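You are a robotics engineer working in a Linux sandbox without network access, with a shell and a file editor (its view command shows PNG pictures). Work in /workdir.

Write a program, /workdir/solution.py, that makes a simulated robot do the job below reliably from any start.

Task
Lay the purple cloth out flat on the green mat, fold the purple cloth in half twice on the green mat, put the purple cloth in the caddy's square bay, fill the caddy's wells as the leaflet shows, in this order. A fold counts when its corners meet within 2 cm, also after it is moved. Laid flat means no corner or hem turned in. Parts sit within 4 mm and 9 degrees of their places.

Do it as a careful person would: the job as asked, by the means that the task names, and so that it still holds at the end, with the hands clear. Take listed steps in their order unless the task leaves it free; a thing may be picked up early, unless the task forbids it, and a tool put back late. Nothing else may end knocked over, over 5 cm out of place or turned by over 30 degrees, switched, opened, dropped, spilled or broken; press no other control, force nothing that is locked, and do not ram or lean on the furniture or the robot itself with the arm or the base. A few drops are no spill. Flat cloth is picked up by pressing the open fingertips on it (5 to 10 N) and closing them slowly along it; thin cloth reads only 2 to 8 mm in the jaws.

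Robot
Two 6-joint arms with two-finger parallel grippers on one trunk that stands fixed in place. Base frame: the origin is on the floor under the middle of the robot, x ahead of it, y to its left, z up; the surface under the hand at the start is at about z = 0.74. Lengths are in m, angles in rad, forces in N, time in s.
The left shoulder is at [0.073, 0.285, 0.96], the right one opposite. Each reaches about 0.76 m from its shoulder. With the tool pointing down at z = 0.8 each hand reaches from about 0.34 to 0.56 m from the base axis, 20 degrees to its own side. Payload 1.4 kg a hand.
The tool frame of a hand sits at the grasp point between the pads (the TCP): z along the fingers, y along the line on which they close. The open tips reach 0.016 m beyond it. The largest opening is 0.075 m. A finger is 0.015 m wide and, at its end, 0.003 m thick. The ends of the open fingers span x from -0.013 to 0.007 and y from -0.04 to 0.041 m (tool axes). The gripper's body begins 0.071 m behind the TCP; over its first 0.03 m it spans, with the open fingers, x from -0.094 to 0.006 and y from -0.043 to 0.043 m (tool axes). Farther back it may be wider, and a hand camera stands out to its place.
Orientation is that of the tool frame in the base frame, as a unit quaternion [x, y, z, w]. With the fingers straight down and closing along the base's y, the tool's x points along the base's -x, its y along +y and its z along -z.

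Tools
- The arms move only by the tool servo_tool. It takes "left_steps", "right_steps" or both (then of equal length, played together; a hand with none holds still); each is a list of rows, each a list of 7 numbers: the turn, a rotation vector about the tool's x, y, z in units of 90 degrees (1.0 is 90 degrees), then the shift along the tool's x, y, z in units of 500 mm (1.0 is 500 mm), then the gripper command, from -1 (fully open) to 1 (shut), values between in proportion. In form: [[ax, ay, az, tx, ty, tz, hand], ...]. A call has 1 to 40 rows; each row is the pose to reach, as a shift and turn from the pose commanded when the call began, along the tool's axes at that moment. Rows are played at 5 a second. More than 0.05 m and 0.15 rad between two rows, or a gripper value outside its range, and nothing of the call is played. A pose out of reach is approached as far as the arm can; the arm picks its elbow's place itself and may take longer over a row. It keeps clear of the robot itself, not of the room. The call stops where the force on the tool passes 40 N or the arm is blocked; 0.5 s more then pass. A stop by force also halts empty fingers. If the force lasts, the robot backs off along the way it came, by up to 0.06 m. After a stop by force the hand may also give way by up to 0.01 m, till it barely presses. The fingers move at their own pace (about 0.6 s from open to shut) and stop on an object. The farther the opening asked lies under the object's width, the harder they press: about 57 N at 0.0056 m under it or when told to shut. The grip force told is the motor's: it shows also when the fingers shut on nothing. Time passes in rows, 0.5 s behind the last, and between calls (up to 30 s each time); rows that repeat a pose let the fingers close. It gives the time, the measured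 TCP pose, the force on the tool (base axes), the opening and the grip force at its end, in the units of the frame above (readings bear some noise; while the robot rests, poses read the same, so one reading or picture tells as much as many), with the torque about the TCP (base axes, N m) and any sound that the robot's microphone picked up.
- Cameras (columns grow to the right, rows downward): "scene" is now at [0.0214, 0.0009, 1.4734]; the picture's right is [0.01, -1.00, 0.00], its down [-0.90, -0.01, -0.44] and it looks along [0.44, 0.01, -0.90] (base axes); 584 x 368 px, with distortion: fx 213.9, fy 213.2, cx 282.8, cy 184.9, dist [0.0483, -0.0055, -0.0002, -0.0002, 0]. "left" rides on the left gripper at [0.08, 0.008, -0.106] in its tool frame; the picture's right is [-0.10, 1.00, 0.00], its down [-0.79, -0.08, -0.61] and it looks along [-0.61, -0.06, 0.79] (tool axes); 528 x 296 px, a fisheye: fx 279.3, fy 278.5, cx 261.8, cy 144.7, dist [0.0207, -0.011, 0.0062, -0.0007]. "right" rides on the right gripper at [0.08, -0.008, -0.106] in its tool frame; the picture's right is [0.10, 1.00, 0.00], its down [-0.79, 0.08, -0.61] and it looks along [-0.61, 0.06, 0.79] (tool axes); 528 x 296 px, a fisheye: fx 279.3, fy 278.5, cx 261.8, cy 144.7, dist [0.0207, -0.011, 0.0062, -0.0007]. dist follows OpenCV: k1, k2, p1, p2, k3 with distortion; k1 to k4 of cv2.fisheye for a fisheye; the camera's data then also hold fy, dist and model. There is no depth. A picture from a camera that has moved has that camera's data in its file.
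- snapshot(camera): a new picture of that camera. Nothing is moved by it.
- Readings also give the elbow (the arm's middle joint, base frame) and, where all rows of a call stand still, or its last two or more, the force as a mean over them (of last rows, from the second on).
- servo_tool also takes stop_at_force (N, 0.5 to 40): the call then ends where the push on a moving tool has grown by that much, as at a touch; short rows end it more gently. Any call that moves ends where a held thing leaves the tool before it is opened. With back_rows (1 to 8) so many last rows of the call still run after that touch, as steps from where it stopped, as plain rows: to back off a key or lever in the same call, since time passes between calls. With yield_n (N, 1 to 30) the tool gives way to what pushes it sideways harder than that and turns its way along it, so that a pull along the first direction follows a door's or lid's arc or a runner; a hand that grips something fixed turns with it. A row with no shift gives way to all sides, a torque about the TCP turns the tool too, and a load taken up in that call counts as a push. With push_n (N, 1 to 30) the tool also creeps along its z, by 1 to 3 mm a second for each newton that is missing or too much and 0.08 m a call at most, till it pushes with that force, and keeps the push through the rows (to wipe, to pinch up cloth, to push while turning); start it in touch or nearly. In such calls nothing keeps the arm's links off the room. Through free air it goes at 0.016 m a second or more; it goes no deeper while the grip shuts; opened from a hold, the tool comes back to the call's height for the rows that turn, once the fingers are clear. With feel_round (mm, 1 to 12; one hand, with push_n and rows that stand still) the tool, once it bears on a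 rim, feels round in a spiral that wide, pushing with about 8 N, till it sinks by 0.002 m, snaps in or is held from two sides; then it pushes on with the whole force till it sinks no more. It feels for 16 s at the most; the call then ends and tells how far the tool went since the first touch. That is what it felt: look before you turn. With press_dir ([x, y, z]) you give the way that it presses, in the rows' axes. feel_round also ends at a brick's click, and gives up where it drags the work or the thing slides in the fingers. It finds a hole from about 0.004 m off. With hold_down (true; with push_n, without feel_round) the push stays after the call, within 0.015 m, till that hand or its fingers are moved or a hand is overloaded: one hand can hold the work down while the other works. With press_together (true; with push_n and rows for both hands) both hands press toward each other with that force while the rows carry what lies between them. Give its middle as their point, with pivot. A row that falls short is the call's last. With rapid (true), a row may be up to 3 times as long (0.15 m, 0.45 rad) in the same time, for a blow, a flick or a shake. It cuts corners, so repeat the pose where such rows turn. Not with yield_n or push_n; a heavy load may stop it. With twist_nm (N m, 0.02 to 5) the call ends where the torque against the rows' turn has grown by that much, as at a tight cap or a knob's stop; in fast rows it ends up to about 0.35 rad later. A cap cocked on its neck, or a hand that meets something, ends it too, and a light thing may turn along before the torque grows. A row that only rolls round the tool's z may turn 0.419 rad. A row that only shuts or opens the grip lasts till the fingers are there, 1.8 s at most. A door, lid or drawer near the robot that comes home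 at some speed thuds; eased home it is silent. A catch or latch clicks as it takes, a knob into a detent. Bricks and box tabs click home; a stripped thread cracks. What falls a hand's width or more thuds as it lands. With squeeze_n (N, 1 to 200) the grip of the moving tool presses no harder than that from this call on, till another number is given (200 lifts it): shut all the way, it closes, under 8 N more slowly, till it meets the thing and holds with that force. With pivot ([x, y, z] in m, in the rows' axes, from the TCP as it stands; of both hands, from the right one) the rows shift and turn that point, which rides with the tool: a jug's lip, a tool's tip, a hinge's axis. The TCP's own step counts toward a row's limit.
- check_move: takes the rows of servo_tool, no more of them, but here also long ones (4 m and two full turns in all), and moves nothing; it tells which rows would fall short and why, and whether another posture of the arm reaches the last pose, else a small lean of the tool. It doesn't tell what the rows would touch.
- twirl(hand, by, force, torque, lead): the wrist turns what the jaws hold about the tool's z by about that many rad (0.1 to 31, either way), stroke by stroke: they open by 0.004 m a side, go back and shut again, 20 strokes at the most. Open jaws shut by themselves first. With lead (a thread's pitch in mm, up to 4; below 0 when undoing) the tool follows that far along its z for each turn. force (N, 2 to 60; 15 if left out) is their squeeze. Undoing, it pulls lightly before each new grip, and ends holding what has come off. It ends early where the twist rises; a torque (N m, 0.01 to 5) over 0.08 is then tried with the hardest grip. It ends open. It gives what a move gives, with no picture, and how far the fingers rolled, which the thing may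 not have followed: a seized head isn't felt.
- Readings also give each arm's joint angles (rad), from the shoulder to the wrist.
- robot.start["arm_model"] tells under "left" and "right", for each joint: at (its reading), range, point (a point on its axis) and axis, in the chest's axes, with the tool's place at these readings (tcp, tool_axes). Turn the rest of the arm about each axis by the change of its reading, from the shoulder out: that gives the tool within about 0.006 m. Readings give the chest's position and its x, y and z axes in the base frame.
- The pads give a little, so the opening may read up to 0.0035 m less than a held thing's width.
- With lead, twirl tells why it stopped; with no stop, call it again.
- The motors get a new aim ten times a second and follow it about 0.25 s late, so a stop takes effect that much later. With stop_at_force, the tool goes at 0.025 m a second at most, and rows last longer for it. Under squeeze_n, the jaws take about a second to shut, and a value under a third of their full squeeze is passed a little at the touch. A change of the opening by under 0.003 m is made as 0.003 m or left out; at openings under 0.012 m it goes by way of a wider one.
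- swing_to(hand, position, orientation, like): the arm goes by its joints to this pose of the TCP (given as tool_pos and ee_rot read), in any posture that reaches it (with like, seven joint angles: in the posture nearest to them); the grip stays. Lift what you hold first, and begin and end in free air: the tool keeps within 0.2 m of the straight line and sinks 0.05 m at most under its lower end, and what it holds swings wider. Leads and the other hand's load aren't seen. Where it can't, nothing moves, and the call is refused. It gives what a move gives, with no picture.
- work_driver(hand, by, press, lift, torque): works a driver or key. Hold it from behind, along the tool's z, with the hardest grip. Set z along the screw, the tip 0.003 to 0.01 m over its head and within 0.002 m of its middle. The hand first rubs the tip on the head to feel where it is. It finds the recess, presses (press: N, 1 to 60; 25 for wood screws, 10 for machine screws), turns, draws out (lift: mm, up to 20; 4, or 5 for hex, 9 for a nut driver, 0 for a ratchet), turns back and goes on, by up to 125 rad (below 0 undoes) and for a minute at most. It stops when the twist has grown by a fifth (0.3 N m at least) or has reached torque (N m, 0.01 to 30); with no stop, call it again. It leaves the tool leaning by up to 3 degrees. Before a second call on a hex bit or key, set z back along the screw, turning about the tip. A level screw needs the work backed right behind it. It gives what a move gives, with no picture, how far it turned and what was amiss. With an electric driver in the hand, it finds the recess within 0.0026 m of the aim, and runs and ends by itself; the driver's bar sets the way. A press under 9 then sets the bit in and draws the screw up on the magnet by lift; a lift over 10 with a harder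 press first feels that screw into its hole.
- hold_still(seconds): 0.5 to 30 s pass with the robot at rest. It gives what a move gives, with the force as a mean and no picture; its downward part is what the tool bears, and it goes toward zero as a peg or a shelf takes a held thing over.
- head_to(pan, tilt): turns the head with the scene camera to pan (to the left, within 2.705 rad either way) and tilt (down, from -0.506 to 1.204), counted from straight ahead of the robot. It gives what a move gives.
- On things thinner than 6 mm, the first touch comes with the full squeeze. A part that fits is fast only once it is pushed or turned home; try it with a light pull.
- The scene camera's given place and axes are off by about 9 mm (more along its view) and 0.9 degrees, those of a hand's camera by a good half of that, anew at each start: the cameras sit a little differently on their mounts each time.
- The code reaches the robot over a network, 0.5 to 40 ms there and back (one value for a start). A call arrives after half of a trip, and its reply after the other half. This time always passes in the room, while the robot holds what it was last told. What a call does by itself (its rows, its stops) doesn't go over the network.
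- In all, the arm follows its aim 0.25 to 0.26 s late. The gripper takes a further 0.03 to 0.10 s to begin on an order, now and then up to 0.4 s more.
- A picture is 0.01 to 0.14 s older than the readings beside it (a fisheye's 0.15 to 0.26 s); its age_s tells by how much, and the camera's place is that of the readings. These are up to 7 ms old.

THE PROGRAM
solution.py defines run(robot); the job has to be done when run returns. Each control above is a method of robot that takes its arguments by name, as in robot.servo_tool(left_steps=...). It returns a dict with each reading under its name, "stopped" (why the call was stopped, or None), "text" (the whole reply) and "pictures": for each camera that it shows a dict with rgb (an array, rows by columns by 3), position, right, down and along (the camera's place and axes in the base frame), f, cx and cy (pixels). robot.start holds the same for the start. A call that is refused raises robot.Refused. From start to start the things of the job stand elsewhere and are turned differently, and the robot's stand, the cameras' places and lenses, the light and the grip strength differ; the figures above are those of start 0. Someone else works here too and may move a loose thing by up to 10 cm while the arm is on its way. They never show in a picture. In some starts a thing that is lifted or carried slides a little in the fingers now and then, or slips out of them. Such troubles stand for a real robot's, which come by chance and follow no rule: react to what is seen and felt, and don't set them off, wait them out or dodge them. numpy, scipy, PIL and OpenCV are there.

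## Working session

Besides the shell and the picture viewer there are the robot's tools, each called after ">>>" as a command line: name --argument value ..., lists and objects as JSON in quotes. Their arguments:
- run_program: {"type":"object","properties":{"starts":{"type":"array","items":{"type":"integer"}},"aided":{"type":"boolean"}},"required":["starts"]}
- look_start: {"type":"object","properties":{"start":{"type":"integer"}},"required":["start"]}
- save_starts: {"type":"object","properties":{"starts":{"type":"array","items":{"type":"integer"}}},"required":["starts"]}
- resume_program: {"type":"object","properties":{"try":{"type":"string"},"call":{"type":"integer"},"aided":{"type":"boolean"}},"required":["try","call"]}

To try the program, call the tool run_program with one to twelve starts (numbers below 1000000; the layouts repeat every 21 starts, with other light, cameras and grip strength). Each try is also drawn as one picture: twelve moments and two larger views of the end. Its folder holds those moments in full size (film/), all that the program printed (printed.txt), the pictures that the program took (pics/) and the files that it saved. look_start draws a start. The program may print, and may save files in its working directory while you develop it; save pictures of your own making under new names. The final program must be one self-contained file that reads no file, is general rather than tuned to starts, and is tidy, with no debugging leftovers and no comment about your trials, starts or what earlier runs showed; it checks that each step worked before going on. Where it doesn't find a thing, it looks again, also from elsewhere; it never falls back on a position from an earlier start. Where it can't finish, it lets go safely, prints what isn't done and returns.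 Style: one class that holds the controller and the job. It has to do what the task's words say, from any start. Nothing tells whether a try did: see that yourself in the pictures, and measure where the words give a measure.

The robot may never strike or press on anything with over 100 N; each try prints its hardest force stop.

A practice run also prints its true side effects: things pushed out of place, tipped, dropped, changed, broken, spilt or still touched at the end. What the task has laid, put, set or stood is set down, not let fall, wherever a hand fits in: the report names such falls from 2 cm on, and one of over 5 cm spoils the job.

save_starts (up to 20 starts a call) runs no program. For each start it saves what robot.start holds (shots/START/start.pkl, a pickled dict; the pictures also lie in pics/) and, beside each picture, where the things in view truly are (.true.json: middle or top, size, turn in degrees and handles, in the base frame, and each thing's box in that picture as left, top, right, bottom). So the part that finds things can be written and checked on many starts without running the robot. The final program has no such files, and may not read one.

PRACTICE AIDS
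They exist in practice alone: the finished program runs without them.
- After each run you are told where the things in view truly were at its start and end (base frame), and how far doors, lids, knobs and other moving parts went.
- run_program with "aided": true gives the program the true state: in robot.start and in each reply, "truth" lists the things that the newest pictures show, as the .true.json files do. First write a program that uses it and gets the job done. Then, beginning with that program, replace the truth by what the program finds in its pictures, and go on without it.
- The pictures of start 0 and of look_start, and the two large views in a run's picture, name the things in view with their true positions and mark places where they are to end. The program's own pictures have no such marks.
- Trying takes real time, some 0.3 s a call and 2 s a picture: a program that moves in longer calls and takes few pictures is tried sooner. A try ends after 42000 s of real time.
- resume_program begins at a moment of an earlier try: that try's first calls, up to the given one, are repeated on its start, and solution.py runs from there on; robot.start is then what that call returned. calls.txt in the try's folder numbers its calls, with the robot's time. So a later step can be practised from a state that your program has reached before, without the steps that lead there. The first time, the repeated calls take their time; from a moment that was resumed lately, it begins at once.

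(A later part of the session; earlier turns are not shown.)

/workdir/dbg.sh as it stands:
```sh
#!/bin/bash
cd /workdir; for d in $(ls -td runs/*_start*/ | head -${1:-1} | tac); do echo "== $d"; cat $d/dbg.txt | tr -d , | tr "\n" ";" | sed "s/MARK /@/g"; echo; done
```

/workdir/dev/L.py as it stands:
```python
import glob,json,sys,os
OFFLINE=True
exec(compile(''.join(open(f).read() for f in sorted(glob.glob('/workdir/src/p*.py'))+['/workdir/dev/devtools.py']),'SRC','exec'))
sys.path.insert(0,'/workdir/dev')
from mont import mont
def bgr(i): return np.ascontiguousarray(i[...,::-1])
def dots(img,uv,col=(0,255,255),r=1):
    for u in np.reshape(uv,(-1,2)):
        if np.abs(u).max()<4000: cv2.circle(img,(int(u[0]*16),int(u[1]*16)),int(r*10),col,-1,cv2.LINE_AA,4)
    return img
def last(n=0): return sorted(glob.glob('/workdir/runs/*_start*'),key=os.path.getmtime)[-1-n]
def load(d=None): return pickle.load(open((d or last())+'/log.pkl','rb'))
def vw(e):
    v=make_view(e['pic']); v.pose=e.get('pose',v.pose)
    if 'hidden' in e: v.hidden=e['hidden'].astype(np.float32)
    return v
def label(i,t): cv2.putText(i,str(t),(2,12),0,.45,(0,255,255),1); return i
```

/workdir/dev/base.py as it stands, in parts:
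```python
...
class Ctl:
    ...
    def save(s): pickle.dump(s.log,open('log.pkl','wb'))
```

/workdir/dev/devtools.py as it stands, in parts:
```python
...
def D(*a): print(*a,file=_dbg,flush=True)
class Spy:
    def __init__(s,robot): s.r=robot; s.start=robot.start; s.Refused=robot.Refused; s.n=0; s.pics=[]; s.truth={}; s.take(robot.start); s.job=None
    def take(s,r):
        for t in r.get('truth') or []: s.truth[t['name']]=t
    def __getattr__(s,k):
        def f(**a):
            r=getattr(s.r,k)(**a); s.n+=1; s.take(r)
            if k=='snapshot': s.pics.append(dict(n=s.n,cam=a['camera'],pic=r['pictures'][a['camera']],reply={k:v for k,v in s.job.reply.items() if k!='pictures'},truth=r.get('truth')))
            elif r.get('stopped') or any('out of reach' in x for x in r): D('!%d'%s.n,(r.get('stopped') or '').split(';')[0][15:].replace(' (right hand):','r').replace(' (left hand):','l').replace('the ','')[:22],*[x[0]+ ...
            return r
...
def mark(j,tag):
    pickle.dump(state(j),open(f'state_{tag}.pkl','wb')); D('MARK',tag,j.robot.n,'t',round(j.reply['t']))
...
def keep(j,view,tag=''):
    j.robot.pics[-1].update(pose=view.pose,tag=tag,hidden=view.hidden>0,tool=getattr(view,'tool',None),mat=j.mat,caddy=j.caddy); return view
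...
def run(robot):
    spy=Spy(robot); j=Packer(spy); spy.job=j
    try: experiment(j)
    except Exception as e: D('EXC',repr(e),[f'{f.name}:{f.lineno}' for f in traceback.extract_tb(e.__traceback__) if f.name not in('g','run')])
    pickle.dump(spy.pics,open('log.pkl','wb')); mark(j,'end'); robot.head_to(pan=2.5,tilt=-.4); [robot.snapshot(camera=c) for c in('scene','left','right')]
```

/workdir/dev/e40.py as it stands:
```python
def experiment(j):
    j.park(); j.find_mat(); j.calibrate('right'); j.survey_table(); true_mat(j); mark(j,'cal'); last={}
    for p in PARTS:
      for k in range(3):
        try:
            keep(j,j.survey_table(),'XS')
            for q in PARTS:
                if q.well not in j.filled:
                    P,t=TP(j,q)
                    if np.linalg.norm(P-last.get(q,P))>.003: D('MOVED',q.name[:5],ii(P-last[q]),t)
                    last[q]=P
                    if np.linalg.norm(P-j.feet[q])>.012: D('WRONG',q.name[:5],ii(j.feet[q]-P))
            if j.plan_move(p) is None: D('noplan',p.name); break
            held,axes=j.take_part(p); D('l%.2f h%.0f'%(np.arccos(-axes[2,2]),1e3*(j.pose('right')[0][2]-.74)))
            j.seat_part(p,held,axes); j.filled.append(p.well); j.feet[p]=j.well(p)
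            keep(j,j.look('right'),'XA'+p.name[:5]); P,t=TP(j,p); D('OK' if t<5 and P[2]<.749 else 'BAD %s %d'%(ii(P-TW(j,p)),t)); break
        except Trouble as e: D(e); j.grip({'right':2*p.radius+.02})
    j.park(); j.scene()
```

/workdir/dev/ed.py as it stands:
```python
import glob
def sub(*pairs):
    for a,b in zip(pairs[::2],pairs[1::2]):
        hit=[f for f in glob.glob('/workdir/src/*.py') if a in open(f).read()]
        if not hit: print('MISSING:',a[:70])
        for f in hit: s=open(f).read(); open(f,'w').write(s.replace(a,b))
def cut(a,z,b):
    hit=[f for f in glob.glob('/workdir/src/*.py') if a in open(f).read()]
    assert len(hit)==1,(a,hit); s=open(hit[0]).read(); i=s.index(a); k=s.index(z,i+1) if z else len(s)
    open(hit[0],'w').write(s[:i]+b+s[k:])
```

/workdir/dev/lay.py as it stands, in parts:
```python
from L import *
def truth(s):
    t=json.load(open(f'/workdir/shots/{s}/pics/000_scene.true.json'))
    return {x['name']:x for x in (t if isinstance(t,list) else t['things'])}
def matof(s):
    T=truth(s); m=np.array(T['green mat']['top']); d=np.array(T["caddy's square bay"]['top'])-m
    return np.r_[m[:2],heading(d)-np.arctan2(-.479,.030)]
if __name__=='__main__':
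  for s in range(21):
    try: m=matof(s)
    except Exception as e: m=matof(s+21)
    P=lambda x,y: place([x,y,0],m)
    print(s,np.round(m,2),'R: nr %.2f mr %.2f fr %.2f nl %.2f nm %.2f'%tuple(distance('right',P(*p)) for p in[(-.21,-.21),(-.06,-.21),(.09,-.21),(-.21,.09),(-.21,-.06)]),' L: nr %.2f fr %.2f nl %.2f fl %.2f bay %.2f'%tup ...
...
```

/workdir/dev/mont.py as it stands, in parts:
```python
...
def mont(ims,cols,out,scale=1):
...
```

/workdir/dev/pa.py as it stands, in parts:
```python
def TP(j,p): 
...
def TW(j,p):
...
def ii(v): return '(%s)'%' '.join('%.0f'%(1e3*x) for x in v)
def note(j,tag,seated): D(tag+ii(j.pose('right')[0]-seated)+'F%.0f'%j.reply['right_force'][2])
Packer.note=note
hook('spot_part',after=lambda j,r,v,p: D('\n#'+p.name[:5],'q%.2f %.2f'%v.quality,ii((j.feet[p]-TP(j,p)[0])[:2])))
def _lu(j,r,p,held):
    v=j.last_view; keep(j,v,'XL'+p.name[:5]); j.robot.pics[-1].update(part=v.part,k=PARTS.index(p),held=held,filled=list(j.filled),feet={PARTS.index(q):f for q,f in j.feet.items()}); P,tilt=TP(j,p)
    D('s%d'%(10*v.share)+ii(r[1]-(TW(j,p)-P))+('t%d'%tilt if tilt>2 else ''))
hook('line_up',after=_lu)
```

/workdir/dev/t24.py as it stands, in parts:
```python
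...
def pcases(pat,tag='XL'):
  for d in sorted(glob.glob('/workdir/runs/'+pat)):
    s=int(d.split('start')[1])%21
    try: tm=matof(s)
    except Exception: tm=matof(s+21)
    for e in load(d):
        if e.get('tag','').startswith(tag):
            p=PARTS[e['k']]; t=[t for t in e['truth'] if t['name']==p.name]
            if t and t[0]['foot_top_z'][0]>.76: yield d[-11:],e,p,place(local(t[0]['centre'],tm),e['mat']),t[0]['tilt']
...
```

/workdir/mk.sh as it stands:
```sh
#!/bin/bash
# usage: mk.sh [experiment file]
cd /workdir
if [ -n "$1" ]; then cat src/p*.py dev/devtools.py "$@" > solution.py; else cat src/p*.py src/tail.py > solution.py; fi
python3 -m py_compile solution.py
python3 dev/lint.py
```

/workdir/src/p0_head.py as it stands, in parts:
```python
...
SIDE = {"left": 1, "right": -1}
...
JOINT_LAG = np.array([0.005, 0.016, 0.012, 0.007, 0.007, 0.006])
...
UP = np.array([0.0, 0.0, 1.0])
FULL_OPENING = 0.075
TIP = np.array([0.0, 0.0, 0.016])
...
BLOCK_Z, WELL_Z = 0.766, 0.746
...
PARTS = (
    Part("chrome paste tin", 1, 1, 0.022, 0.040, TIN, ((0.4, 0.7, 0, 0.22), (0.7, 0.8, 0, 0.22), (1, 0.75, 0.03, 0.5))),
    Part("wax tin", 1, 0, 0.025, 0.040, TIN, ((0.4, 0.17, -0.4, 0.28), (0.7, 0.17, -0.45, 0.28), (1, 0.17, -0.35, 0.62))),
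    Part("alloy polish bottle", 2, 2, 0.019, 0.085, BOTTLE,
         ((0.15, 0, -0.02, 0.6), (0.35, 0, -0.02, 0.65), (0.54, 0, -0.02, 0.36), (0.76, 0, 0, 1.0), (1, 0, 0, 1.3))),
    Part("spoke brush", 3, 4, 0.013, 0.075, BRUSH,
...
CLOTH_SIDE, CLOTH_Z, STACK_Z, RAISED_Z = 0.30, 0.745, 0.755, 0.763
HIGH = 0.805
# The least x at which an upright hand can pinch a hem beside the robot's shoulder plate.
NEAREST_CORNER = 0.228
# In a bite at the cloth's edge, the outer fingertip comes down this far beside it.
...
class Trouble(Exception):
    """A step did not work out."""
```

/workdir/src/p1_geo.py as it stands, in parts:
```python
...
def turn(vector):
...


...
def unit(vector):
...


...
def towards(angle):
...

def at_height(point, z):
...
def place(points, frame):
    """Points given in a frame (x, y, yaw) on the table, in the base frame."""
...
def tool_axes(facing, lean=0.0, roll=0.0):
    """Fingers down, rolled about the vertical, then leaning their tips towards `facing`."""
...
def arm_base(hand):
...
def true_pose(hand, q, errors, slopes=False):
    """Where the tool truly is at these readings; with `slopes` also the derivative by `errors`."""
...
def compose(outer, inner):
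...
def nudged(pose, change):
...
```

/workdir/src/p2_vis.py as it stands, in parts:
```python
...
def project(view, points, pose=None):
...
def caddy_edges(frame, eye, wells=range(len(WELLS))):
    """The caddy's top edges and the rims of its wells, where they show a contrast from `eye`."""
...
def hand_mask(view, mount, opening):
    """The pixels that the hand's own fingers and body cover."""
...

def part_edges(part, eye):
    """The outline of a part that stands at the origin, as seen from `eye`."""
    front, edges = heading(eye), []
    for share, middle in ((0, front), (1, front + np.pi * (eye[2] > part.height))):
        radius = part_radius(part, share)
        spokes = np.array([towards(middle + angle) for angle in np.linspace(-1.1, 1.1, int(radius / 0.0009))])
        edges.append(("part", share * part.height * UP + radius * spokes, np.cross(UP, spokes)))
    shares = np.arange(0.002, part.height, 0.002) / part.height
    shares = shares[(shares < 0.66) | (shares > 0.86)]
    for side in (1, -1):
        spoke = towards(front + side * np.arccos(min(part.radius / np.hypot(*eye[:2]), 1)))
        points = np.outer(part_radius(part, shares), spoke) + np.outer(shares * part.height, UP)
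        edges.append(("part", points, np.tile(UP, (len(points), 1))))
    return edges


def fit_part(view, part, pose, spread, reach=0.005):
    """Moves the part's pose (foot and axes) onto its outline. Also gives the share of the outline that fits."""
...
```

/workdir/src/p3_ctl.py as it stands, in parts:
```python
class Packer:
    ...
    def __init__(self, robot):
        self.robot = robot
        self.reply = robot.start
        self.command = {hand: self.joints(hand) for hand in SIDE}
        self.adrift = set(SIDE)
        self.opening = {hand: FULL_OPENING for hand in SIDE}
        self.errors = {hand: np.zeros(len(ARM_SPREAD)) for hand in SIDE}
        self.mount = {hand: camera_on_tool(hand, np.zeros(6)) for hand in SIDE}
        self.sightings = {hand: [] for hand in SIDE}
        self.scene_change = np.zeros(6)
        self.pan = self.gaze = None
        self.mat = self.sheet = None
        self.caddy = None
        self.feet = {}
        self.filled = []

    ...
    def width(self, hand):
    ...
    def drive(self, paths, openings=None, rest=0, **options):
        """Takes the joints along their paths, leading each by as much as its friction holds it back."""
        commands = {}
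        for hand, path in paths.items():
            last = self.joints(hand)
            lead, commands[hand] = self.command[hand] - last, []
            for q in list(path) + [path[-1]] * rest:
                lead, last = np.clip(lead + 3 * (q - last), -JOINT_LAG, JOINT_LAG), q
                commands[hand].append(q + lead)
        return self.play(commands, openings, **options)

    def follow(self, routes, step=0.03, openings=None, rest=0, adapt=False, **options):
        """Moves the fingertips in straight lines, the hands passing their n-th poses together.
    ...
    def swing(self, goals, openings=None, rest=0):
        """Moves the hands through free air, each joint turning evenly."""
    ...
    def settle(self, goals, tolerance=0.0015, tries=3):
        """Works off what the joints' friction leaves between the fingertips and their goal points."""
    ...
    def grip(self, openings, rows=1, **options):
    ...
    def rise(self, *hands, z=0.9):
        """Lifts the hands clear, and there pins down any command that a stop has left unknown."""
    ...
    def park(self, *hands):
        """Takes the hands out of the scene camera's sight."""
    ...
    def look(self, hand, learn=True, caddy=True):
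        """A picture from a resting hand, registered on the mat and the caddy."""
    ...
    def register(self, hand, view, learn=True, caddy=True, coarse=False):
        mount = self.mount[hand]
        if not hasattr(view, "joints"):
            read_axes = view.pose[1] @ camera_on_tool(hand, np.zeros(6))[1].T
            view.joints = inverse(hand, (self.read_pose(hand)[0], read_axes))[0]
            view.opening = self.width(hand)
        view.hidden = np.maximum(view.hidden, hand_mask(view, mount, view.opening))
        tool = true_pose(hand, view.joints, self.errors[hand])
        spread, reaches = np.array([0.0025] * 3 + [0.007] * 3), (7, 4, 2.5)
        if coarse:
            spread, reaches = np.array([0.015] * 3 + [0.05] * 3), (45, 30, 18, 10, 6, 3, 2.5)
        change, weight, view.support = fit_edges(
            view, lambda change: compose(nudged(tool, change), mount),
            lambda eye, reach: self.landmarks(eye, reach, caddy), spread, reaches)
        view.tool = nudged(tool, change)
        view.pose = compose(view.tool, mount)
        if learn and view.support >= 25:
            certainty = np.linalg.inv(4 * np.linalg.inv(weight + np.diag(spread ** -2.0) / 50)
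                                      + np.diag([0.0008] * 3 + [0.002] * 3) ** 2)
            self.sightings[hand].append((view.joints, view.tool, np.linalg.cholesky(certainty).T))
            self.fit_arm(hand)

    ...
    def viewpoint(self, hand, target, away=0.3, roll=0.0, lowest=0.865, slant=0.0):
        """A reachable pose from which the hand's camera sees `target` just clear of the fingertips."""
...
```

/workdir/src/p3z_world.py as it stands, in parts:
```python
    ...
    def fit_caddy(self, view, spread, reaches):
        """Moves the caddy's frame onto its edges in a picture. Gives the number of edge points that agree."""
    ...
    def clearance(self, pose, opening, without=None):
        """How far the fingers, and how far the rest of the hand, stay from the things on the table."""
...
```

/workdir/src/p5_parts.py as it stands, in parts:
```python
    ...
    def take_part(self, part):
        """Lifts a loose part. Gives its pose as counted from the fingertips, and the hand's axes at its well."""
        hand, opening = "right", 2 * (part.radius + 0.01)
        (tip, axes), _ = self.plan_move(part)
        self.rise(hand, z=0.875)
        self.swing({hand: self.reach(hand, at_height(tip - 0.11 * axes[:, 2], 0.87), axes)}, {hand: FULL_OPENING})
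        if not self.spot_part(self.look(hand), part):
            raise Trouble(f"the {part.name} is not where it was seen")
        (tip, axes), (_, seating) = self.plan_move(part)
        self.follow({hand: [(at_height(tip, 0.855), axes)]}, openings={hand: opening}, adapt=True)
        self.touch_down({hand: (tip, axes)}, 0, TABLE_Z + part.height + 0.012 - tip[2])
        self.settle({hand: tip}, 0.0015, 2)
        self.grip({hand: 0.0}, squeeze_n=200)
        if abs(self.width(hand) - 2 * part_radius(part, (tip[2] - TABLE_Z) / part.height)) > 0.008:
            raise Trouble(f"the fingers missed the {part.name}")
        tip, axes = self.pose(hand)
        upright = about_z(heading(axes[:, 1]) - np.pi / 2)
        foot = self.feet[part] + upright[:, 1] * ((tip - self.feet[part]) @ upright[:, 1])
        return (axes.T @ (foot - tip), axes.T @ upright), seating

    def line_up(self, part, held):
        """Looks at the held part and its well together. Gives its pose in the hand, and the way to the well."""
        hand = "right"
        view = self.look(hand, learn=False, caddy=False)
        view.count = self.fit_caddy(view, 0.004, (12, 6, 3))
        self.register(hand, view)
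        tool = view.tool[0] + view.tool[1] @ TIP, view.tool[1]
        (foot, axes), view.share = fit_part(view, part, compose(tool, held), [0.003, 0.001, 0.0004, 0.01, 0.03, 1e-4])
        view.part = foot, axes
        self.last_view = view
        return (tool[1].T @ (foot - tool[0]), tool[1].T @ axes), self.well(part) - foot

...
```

View /workdir/view/a.png

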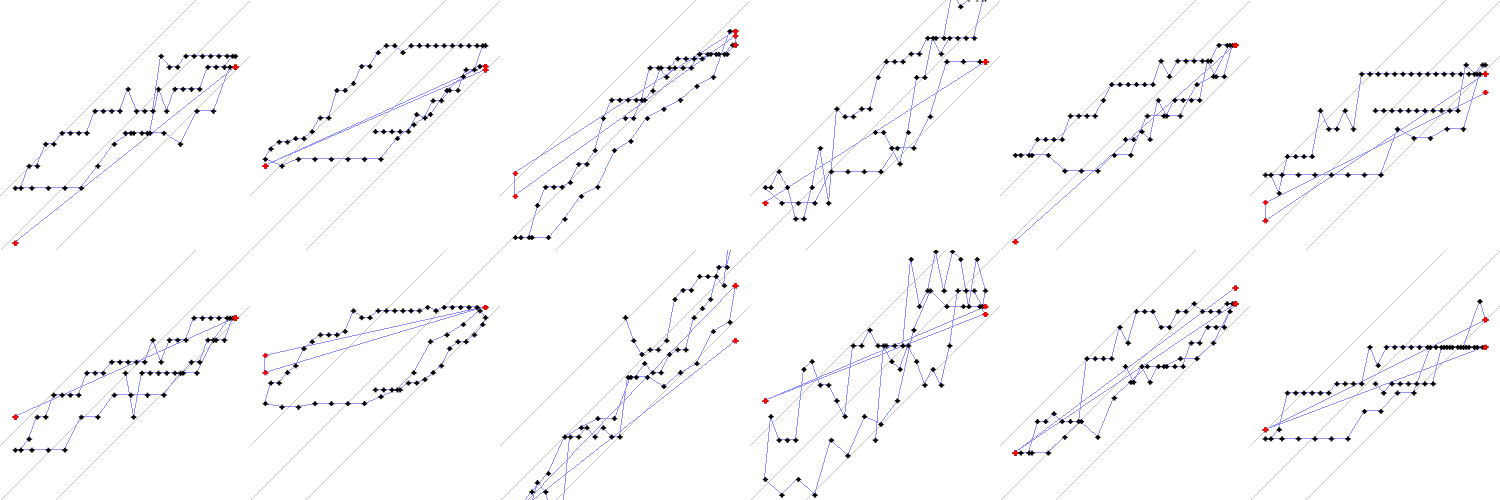

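```bash
cd /workdir/dev; python3 - <<'E'
from ed import *
sub('''            lead, commands[hand] = self.command[hand] - last, []
''','''            lead, commands[hand] = self.command[hand] - last, []
            limits = np.clip(lead, -1.7 * JOINT_LAG, -JOINT_LAG), np.clip(lead, JOINT_LAG, 1.7 * JOINT_LAG)
''',"np.clip(lead + 3 * (q - last), -JOINT_LAG, JOINT_LAG)","np.clip(lead + 3 * (q - last), *limits)",
'''def part_edges(part''','''def part_mask(view, part, pose):
    """The pixels that a part covers."""
    spokes = np.array([towards(angle) for angle in np.arange(0, 6.2, 0.4)])
    rings = [pose[0] + ((radius * part.radius + 0.002) * spokes + share * part.height * UP) @ pose[1].T for share, radius in part.profile]
    mask = np.zeros(view.value.shape, np.float32)
    if (pose[0] - view.pose[0]) @ view.pose[1][:, 2] > 0.03:
        cv2.fillConvexPoly(mask, cv2.convexHull(project(view, np.concatenate(rings)).round().astype(np.int32)), 1)
    return mask


def part_edges(part''',
'''        view.hidden = np.maximum(view.hidden, hand_mask(view, mount, view.opening))
        tool = true_pose(hand, view.joints, self.errors[hand])
''','''        tool, fingers = true_pose(hand, view.joints, self.errors[hand]), hand_mask(view, mount, view.opening)
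        view.pose, poses = compose(tool, mount), {part: (foot, np.eye(3)) for part, foot in self.feet.items()}
        poses.update({part: compose(tool, (foot + TIP, axes)) for part, (foot, axes) in self.held.items()})
        view.hidden = np.max([fingers] + [part_mask(view, part, pose) for part, pose in poses.items()], 0)
''','''        view.tool = nudged(tool, change)
''','''        view.tool, view.hidden = nudged(tool, change), fingers
''',"        self.feet = {}\n","        self.feet, self.held = {}, {}\n",
"return (axes.T @ (foot - tip), axes.T @ upright), seating","self.held = {part: (axes.T @ (foot - tip), axes.T @ upright)}\n        return seating")
cut('    def line_up',None,'''    def carrying_pose(self, part, foot, axes, tilt=np.zeros(3)):
        """The pose, with about these axes, that has the held part's foot at `foot` and its top tilted as given."""
        held = self.held[part]
        axes = turn(np.cross(axes @ held[1][:, 2], unit(UP + tilt))) @ axes
        return foot - axes @ held[0], axes

    def line_up(self, part):
        """Looks at the held part and its well together. Gives the well's place as the arm reckons it."""
        hand = "right"
        if self.width(hand) < 0.008:
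            self.held = {}
            raise Trouble(f"the {part.name} slipped out of the fingers")
        view = self.look(hand)
        tool = view.tool[0] + view.tool[1] @ TIP, view.tool[1]
        (foot, axes), view.share = fit_part(view, part, compose(tool, self.held[part]), [0.003, 0.001, 0.0004, 0.01, 0.03, 1e-4])
        view.part = foot, axes
        self.last_view = view
        self.held[part] = tool[1].T @ (foot - tool[0]), tool[1].T @ axes
        return compose(self.pose(hand), self.held[part])[0] + self.well(part) - foot

    def dip_part(self, part, well, axes, side):
        """Dips the tilted part's low edge into the well, which centres it, and rights it on the way down."""
        hand = "right"

        def pose(offset, height, tilt):
            return self.carrying_pose(part, well + offset * side + height * UP, axes, tilt * side)

        start = pose(-0.0015, 0.024 + DIP * part.radius, DIP)
        self.follow({hand: [start]}, 0.004)
        self.settle({hand: start[0]}, 0.001)
        for stage in ([(-0.0015, 0.018, DIP), (0.0015, 0.014, DIP)], [(0.001, 0.011, DIP / 2), (0, 0.007, 0)], [(0, 0, 0)]):
            self.follow({hand: [pose(*station) for station in stage]}, 0.004)
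            self.note(part, well, side)
            if compose(self.pose(hand), self.held[part])[0][2] - well[2] > max(stage[-1][1] + 0.005, 0.007):
                return False
        return True

    def seat_part(self, part, axes):
        hand, well = "right", self.well(part)
        side = max((sign * unit(axes[:, 1] * [1, 1, 0]) for sign in (1, -1)), key=lambda side: min(
            self.clearance(self.carrying_pose(part, well + 0.014 * UP, axes, DIP * side), self.width(hand), part)))
        tip, taking = self.pose(hand)
        route = [(tip + 0.112 * UP, taking), self.carrying_pose(part, at_height(well, 0.852), axes)]
        for miss in (0, 0, 0.002, -0.002, 0.004, -0.004, 0, 0):
            self.follow({hand: route + [self.carrying_pose(part, well + 0.037 * UP, axes, DIP * side)]}, adapt=True)
            route, well = [], self.line_up(part)
            if self.dip_part(part, well + miss * np.cross(side, UP), axes, side):
                break
        self.held = {}
        self.grip({hand: self.width(hand) + 0.01})
        self.follow({hand: [(at_height(self.pose(hand)[0], WELL_Z + part.height + 0.015), axes)]}, 0.015, adapt=True)

    def view_caddy(self):
        """Looks at the wells from above, and brings the caddy's frame up to date."""
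        hand = "right"
        self.rise(hand, z=0.87)
        self.swing({hand: self.viewpoint(hand, place([0.03, -0.08, BLOCK_Z], self.caddy), 0.27, 0, 0.875, 0.5)}, {hand: FULL_OPENING})
        view = self.look(hand, learn=False, caddy=False)
        for reaches in ((14, 7, 3), (4, 2.5)):
            view.count = self.fit_caddy(view, 0.004, reaches)
            self.register(hand, view, learn=len(reaches) < 3)
        return view
''')
sub("HIGH = 0.805","HIGH = 0.805\n# A part is tilted by this angle as it enters its well.\nDIP = 0.13")
s=open('/workdir/dev/pa.py').read()
s=s.replace("def _lu(j,r,p,held):","def _lu(j,r,p):").replace("held=held","held=j.held[p]").replace("ii(r[1]-(TW","ii(j.well(p)-v.part[0]-(TW").replace("'s%d'%(10*v.share)","'n%d'%v.support")
s=s[:s.index('def note')]+"""def note(j,p,well,side):
    d=compose(j.pose('right'),j.held[p])[0]-well; D('%.0f'%(1e3*d[2])+('F%.0f'%j.reply['right_force'][2] if j.reply['right_force'][2]>2.5 else ''))
"""+s[s.index('Packer.note'):]
s=s.replace(",'q%.2f %.2f'%v.quality,ii((j.feet[p]-TP(j,p)[0])[:2])","")
open('/workdir/dev/pa.py','w').write(s)
s=open('/workdir/dev/e40.py').read()
s=s.replace("held,axes=j","axes=j").replace("p,held,axes","p,axes").replace("keep(j,j.look('right'),'XA'+p.name[:5])","keep(j,j.view_caddy(),'XA'+p.name[:5])").replace("mark(j,'cal')","j.view_caddy(); mark(j,'cal')")
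open('/workdir/dev/e40.py','w').write(s)
s=open('/workdir/dev/devtools.py').read()
s=s.replace("s.n+=1; s.take(r)\n","s.n+=1; s.take(r)\n            if k=='servo_tool': s.lag+=[np.r_[SIDE[h],len(a[h+'_steps']),s.job.command[h],np.delete(r[h+'_joint angles'],2),r[h+'_force'],r[h+'_tool_pos']] for h in SIDE if h+'_steps' in a and h not in s.job.adrift and not r['stopped']]\n").replace("s.pics=[];","s.pics=[]; s.lag=[];").replace("    pickle.dump(spy.pics","    np.save('lag.npy',spy.lag); pickle.dump(spy.pics")
s=s.replace("robot.head_to(pan=2.5,tilt=-.4); [robot","robot.head_to(pan=2.5,tilt=-.4)\n    with suppress(Exception): j.park(); j.swing({h:(arm_base(h)+[0,.4*SIDE[h],.25],tool_axes(1.6*SIDE[h],1.3)) for h in SIDE})\n    [robot")
open('/workdir/dev/devtools.py','w').write(s)
E
cd ..; ./mk.sh dev/cl.py dev/pa.py dev/e40.py
```

```text
(no output)
```

>>> run_program --starts '[4,5,11,6,22,37]' --aided true

```text
start 4: the program ran to its end; ended at 359 s after 306 calls; force stops 0; side effects: none; picture: runs/068_start4/film.png
truly, at the start (base frame, m): purple cloth middle [0.485, 0.067, 0.749], its own corners [[0.561, -0.01, 0.762], [0.322, 0.151, 0.766], [0.375, 0.129, 0.748], [0.656, 0.061, 0.743]], 43% lying open; green mat top [0.604, 0.336, 0.741], turned -104.0 degrees; caddy's square bay top [0.519, -0.136, 0.745], turned -104.0 degrees; wax tin middle [0.35, -0.135, 0.76], turned 37.0 degrees; chrome paste tin middle [0.296, -0.302, 0.76], turned -45.0 degrees; alloy polish bottle middle [0.336, -0.237, 0.782], turned -118.0 degrees; touch-up paint bottle middle [0.283, -0.121, 0.77], turned 80.0 degrees; visor spray bottle middle [0.225, -0.309, 0.785], turned 80.0 degrees; saddle soap bottle middle [0.289, -0.025, 0.78],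 turned -131.0 degrees; spoke brush middle [0.202, -0.25, 0.777], turned 137.0 degrees; caddy middle [0.504, -0.195, 0.755], turned -104.0 degrees
truly, at the end (base frame, m):

start 5: the program ran to its end; ended at 408 s after 354 calls; force stops 0; side effects: none; picture: runs/068_start5/film.png
truly, at the start (base frame, m): purple cloth middle [0.496, 0.03, 0.749], its own corners [[0.598, -0.005, 0.762], [0.313, 0.033, 0.766], [0.369, 0.037, 0.748], [0.652, 0.101, 0.743]], 43% lying open; green mat top [0.483, 0.324, 0.741], turned -77.0 degrees; caddy's square bay top [0.617, -0.136, 0.745], turned -77.0 degrees; wax tin middle [0.435, -0.325, 0.76], turned 78.0 degrees; chrome paste tin middle [0.519, -0.397, 0.76], turned 119.0 degrees; alloy polish bottle middle [0.332, -0.085, 0.782], turned -128.0 degrees; touch-up paint bottle middle [0.457, -0.171, 0.77], turned 120.0 degrees; visor spray bottle middle [0.402, -0.161, 0.785], turned -155.0 degrees; saddle soap bottle middle [0.453, -0.089, 0.78], turned -150.0 degrees; spoke brush middle [0.43, -0.229, 0.777], turned -91.0 degrees
truly, at the end (base frame, m):

start 11: the program ran to its end; ended at 276 s after 235 calls; force stops 0; side effects: none; picture: runs/068_start11/film.png
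truly, at the start (base frame, m): purple cloth middle [0.531, -0.209, 0.749], its own corners [[0.628, -0.255, 0.762], [0.349, -0.187, 0.766], [0.405, -0.189, 0.748], [0.693, -0.155, 0.743]], 43% lying open; green mat top [0.549, 0.085, 0.741], turned -83.0 degrees; caddy's square bay top [0.633, -0.387, 0.745], turned -83.0 degrees; wax tin middle [0.412, -0.489, 0.76], turned 68.0 degrees; chrome paste tin middle [0.462, -0.358, 0.76], turned -9.0 degrees; alloy polish bottle middle [0.499, -0.573, 0.782], turned 27.0 degrees; touch-up paint bottle middle [0.444, -0.639, 0.77], turned 32.0 degrees; visor spray bottle middle [0.435, -0.583, 0.785], turned -165.0 degrees; saddle soap bottle middle [0.396, -0.343, 0.78], turned -105.0 degrees; spoke brush middle [0.495, -0.501, 0.777], turned 171.0 degrees
truly, at the end (base frame, m):

start 6: the program ran to its end; ended at 289 s after 243 calls; force stops 0; side effects: none; picture: runs/068_start6/film.png
truly, at the start (base frame, m): purple cloth middle [0.402, -0.211, 0.749], its own corners [[0.491, -0.272, 0.762], [0.225, -0.161, 0.766], [0.281, -0.172, 0.748], [0.571, -0.183, 0.743]], 43% lying open; green mat top [0.465, 0.076, 0.741], turned -92.0 degrees; caddy's square bay top [0.475, -0.403, 0.745], turned -92.0 degrees; wax tin middle [0.285, -0.437, 0.76], turned 117.0 degrees; chrome paste tin middle [0.298, -0.593, 0.76], turned 167.0 degrees; alloy polish bottle middle [0.216, -0.639, 0.782], turned -40.0 degrees; touch-up paint bottle middle [0.237, -0.309, 0.77], turned 69.0 degrees; visor spray bottle middle [0.25, -0.529, 0.785], turned 114.0 degrees; saddle soap bottle middle [0.312, -0.524, 0.78], turned -96.0 degrees; spoke brush middle [0.217, -0.38, 0.777], turned -76.0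 degrees; caddy middle [0.473, -0.464, 0.755], turned -92.0 degrees
truly, at the end (base frame, m):

start 22: the program ran to its end; ended at 280 s after 239 calls; force stops 0; side effects: none; picture: runs/068_start22/film.png
truly, at the start (base frame, m): purple cloth middle [0.424, -0.207, 0.749], its own corners [[0.522, -0.254, 0.762], [0.242, -0.185, 0.766], [0.299, -0.187, 0.748], [0.587, -0.154, 0.743]], 43% lying open; green mat top [0.443, 0.087, 0.741], turned -84.0 degrees; caddy's square bay top [0.526, -0.386, 0.745], turned -84.0 degrees; wax tin middle [0.265, -0.42, 0.76], turned 27.0 degrees; chrome paste tin middle [0.364, -0.424, 0.76], turned 151.0 degrees; alloy polish bottle middle [0.278, -0.541, 0.782], turned 158.0 degrees; touch-up paint bottle middle [0.348, -0.5, 0.77], turned -160.0 degrees; visor spray bottle middle [0.312, -0.651, 0.785], turned 33.0 degrees; saddle soap bottle middle [0.374, -0.335, 0.78], turned 28.0 degrees; spoke brush middle [0.405, -0.608, 0.777], turned 71.0 degrees; caddy middle [0.532, -0.446, 0.755], turned -84.0 degrees
truly, at the end (base frame, m):

start 37: the program ran to its end; ended at 315 s after 266 calls; force stops 0; side effects: none; picture: runs/068_start37/film.png
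truly, at the start (base frame, m): purple cloth middle [0.491, -0.181, 0.749], its own corners [[0.589, -0.226, 0.762], [0.309, -0.16, 0.766], [0.366, -0.162, 0.748], [0.654, -0.126, 0.743]], 43% lying open; green mat top [0.507, 0.113, 0.741], turned -83.0 degrees; caddy's square bay top [0.595, -0.358, 0.745], turned -83.0 degrees; wax tin middle [0.443, -0.524, 0.76], turned 32.0 degrees; chrome paste tin middle [0.367, -0.46, 0.76], turned -83.0 degrees; alloy polish bottle middle [0.317, -0.226, 0.782], turned -176.0 degrees; touch-up paint bottle middle [0.448, -0.423, 0.77], turned -144.0 degrees; visor spray bottle middle [0.449, -0.604, 0.785], turned -143.0 degrees; saddle soap bottle middle [0.365, -0.396, 0.78], turned 143.0 degrees; spoke brush middle [0.441, -0.335, 0.777], turned 30.0 degrees
truly, at the end (base frame, m):
```

```bash
cd /workdir; ./dbg.sh 6 | sed 's/;#/\n#/g; s/-0\b/0/g'
```

```text
== runs/068_start22/
@cal 26 t 36;
#chrom;l0.25 h23;n66(2 1 -3)t7;10;2;2;OK;
#wax t;l0.20 h25;n70(1 -3 -5)t7;8;4;-1;OK;
#alloy;l0.45 h40;n52(3 4 -5)t7;9;4;2;OK;
#spoke;l0.30 h26;n36(2 4 -1)t7;11;6;-1;OK;
#touch;l0.20 h26;n40(-2 -2 -1)t7;13;6;5;OK;
#saddl;l0.65 h38;n17(2 4 -3)t6;4;2;-1;OK;
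#visor;l0.45 h44;n8(0 6 0)t7;15;4;-2;OK;@end 233 t 274;
== runs/068_start11/
@cal 26 t 37;
#chrom;l0.75 h24;n92(-1 -2 -5)t8;13;4;0;OK;
#wax t;l0.50 h25;n46(-1 -2 -4)t7;23F3;n60(-1 -2 -5)t8;14F3;2;-2;OK;
#alloy;l1.00 h72;n23(7 3 -5)t9;25F4;n21(5 3 -3)t9;8;6;6F3;OK;
#spoke;l0.75 h35;n57(0 5 -3)t7;11;4;2;OK;
#touch;l0.60 h24;n40(-4 -3 -2)t8;13;5;1;OK;noplan saddle soap bottle;
#visor;l0.95 h48;n16(-4 -5 -3)t7;6;2;1;OK;@end 229 t 270;
== runs/068_start6/
@cal 26 t 36;
#chrom;l0.20 h24;n69(2 2 -4)t7;3;2;1;OK;
#wax t;l0.20 h24;n62(3 1 -6)t7;13;4;1F4;OK;
#alloy;l0.30 h23;n53(-3 -5 0)t7;10;2;2;OK;
#spoke;l0.10 h24;n27(-2 -4 -3)t7;12;5;-0F3;OK;
#touch;l0.05 h24;n38(-4 -2 -2)t8;20F4;n35(-4 -2 -2)t7;12;6;-1;OK;
#saddl;l0.40 h38;n18(-3 -4 -3)t7;14;2;1;OK;
#visor;l0.25 h22;n15(0 -4 1)t7;13;-1;0;OK;@end 237 t 282;
== runs/068_start37/
@cal 26 t 37;
#chrom;l0.55 h24;n58(0 3 -4)t7;13;6;1;OK;
#wax t;l0.30 h24;n66(2 2 -6)t7;6;5;0;OK;
#alloy;l0.75 h42;n42(0 6 -2)t7;18;16F4;n42(-2 6 -1)t7;10;5;1;OK;
#spoke;l0.55 h36;n50(3 4 -3)t7;8;4;3;OK;
#touch;l0.40 h24;n37(-2 -3 -3)t7;22F8;n38(-1 -4 -3)t7;19F4;18F8;n35(-2 -3 -2)t7;12;5;-2F5;OK;
#saddl;l0.90 h73;n0(-1 -8 -3)t8;10;4;2;OK;
#visor;l0.70 h46;n10(2 -5 -5)t6;6;1;-1;OK;@end 260 t 309;
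== runs/068_start4/
@cal 27 t 41;WRONG touch (40 534 0);
#chrom;l0.20 h24;n91(5 3 -13)t8;11F3;9;8F4;n83(9 5 -13)t8;29F6;n87(9 5 -13)t8;29F12;n89(8 5 -12)t8;28F8;n88(8 4 -12)t7;27F8;n80(8 5 -12)t7;25F8;n83(7 5 -12)t7;28F12;n85(7 5 -12)t7;26F5;OK;WRONG touch (40 534 0);
#wax t;l0.20 h24;n95(2 -3 -4)t8;12;4;0;OK;WRONG touch (18 544 0);
#alloy;l0.20 h24;n77(1 5 -4)t7;9;2;-1;OK;WRONG touch (18 544 0);
#spoke;the spoke brush is not where it was seen;WRONG touch (44 583 0);
#spoke;!190  r:meet the robot's ;!191  r:meet the robot's ;l0.10 h66;n64(2 -6 -5)t10;13;1;1F4;OK;WRONG touch (44 583 0);noplan touch-up paint bottle;WRONG touch (30 561 0);
#saddl;l0.20 h23;n47(0 -3 -2)t7;12;5;-1;OK;WRONG touch (39 530 0);
#visor;l0.20 h43;n29(9 5 -4)t7;20F8;n21(3 5 0)t7;15F3;14F9;n31(3 4 -3)t7;18F4;17F10;n29(3 5 0)t7;10;3;-2;OK;@end 300 t 353;
== runs/068_start5/
@cal 27 t 41;
#chrom;l0.45 h24;n90(-3 -2 -3)t7;23F6;n77(-1 -3 -3)t7;24F3;n76(-1 -2 -4)t7;7;4;0;OK;
#wax t;l0.20 h23;n47(-1 2 -5)t7;20;n37(-7 3 -4)t7;17;15F5;n58(1 3 -5)t7;18F3;18F9;n35(-7 2 -5)t7;17F5;15F7;n68(2 3 -5)t7;21;n70(2 3 -6)t7;7;1;1;OK;
#alloy;l0.70 h43;n37(-2 5 -2)t7;2;0;0;OK;
#spoke;l0.40 h24;n33(0 -5 -3)t7;10;3;0;OK;
#touch;l0.25 h24;n31(0 4 -2)t7;9;6;-1F5;OK;
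#saddl;l0.90 h40;n52(-4 -8 -1)t6;26F4;n27(-13 -14 -2)t6;22F3;n34(-6 -15 -1)t8;22;n23(-9 -14 -1)t7;22;n48(-4 -9 -2)t7;23F3;n27(-10 -18 -2)t7;23F3;n38(-5 -9 -2)t7;23F3;n44(-5 -8 -2)t7;23;BAD (18 1 2) 65;
#visor;l0.55 h25;n19(-6 -5 1)t7;18;1;4;OK;@end 348 t 402;
```

```bash
cd /workdir/dev; cat > t23.py <<'E'
from lay import *
ims=[]
for a in sys.argv[1:]:
    d,tag,k=a.split(':'); d=d.replace('s','_start')
    e=[e for e in load('/workdir/runs/'+d) if e.get('tag','').startswith(tag)][int(k)]; v=vw(e)
    im=cv2.resize((255*(bgr(v.rgb)/255)**.7).astype(np.uint8),None,fx=2,fy=2,interpolation=cv2.INTER_CUBIC)
    if e['caddy'] is not None:
      for kind,P,_ in caddy_edges(e['caddy'],v.pose[0]): dots(im,project(v,P)*2+.5,(0,255,255),2)
    if 'part' in e:
      f,R=e['part']
      for kind,P,_ in part_edges(PARTS[e['k']],R.T@(v.pose[0]-f)): dots(im,project(v,f+P[::2]@R.T)*2+.5,(0,0,255),2)
    ims.append(label(cv2.resize(im[::-1,::-1] if e['cam']!='scene' else im[100:692,56:1112],(528,296),interpolation=cv2.INTER_AREA),a))
mont(ims,3,'/workdir/view/a.png',1)
E
python3 t23.py 068s4:XS:0 068s4:spot:3 068s4:XL:0 068s5:XA:1 068s5:XA:4 068s5:XLsaddl:0 068s22:XA:6 068s11:XA:4 068s5:XS:5
```

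```text
Traceback (most recent call last):
  File "/workdir/dev/t23.py", line 5, in <module>
    e=[e for e in load('/workdir/runs/'+d) if e.get('tag','').startswith(tag)][int(k)]; v=vw(e)
      ~~~~~~~~~~~~~~~~~~~~~~~~~~~~~~~~~~~~~~~~~~~~~~~~~~~~~~~~~~~~~~~~~~~~~~~~^^^^^^^^
IndexError: list index out of range
```

View /workdir/view/a.png

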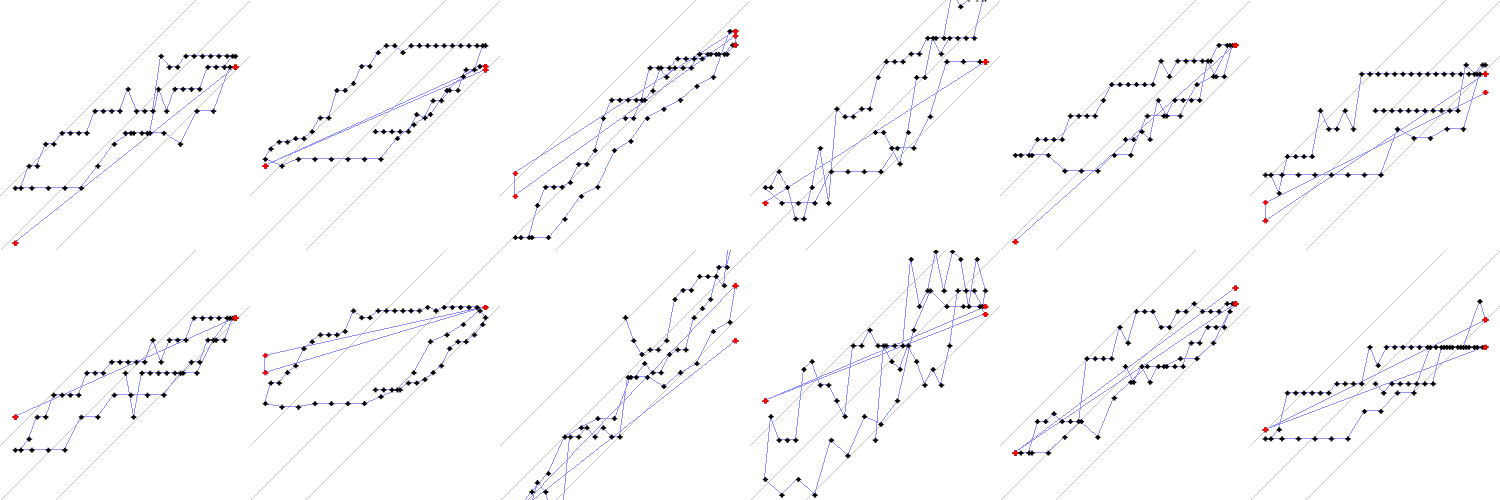

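```bash
cd /workdir/dev; rm ../view/a.png; python3 t23.py 068s4:XS:0 068s4:take:3 068s4:XL:0 068s5:XA:1 068s5:XA:4 068s5:XLsaddl:0 068s22:XA:6 068s11:XA:4 068s5:XS:5; cat > t27.py <<'E'
from L import *
for d in sorted(glob.glob('/workdir/runs/'+sys.argv[1]+'_*')):
    L=np.load(d+'/lag.npy'); L=L[L[:,0]==-1]; c,q=L[:,2:8],L[:,8:14]; dq=np.diff(q,axis=0,prepend=q[:1]); lag=c-q; r=np.hypot(L[:,17]-.06,L[:,18]+.3); free=L[:,16]<2.5
    f=lambda k,m: '%d/%d'%tuple(1e3*np.median(lag[m&free&(s*dq[:,k]>.006),k]) for s in(1,-1))
    print(d[-7:],*[f(k,r>0) for k in range(6)],'J2 near',f(1,r<np.median(r)),'far',f(1,r>np.percentile(r,70)),'r %.2f'%np.percentile(r,85))
E
python3 t27.py 068
```

```text
start11 2/-4 11/-16 7/-11 6/-5 5/-3 3/-5 J2 near 10/-14 far 16/-15 r 0.66
start22 3/-3 9/-18 7/-6 2/-8 6/-6 3/-5 J2 near 9/-11 far 8/-25 r 0.57
start37 4/-4 12/-13 6/-10 7/-7 4/-4 2/-5 J2 near 10/-9 far 11/-13 r 0.62
_start4 3/-2 11/-16 5/-12 5/-6 5/-3 5/-4 J2 near 11/-10 far 12/-22 r 0.44
_start5 3/-2 12/-14 4/-12 5/-3 4/-5 7/-6 J2 near 11/-14 far 46/84 r 0.65
_start6 3/-3 8/-15 7/-10 6/-5 5/-5 3/-5 J2 near 7/-7 far 7/-17 r 0.51
```

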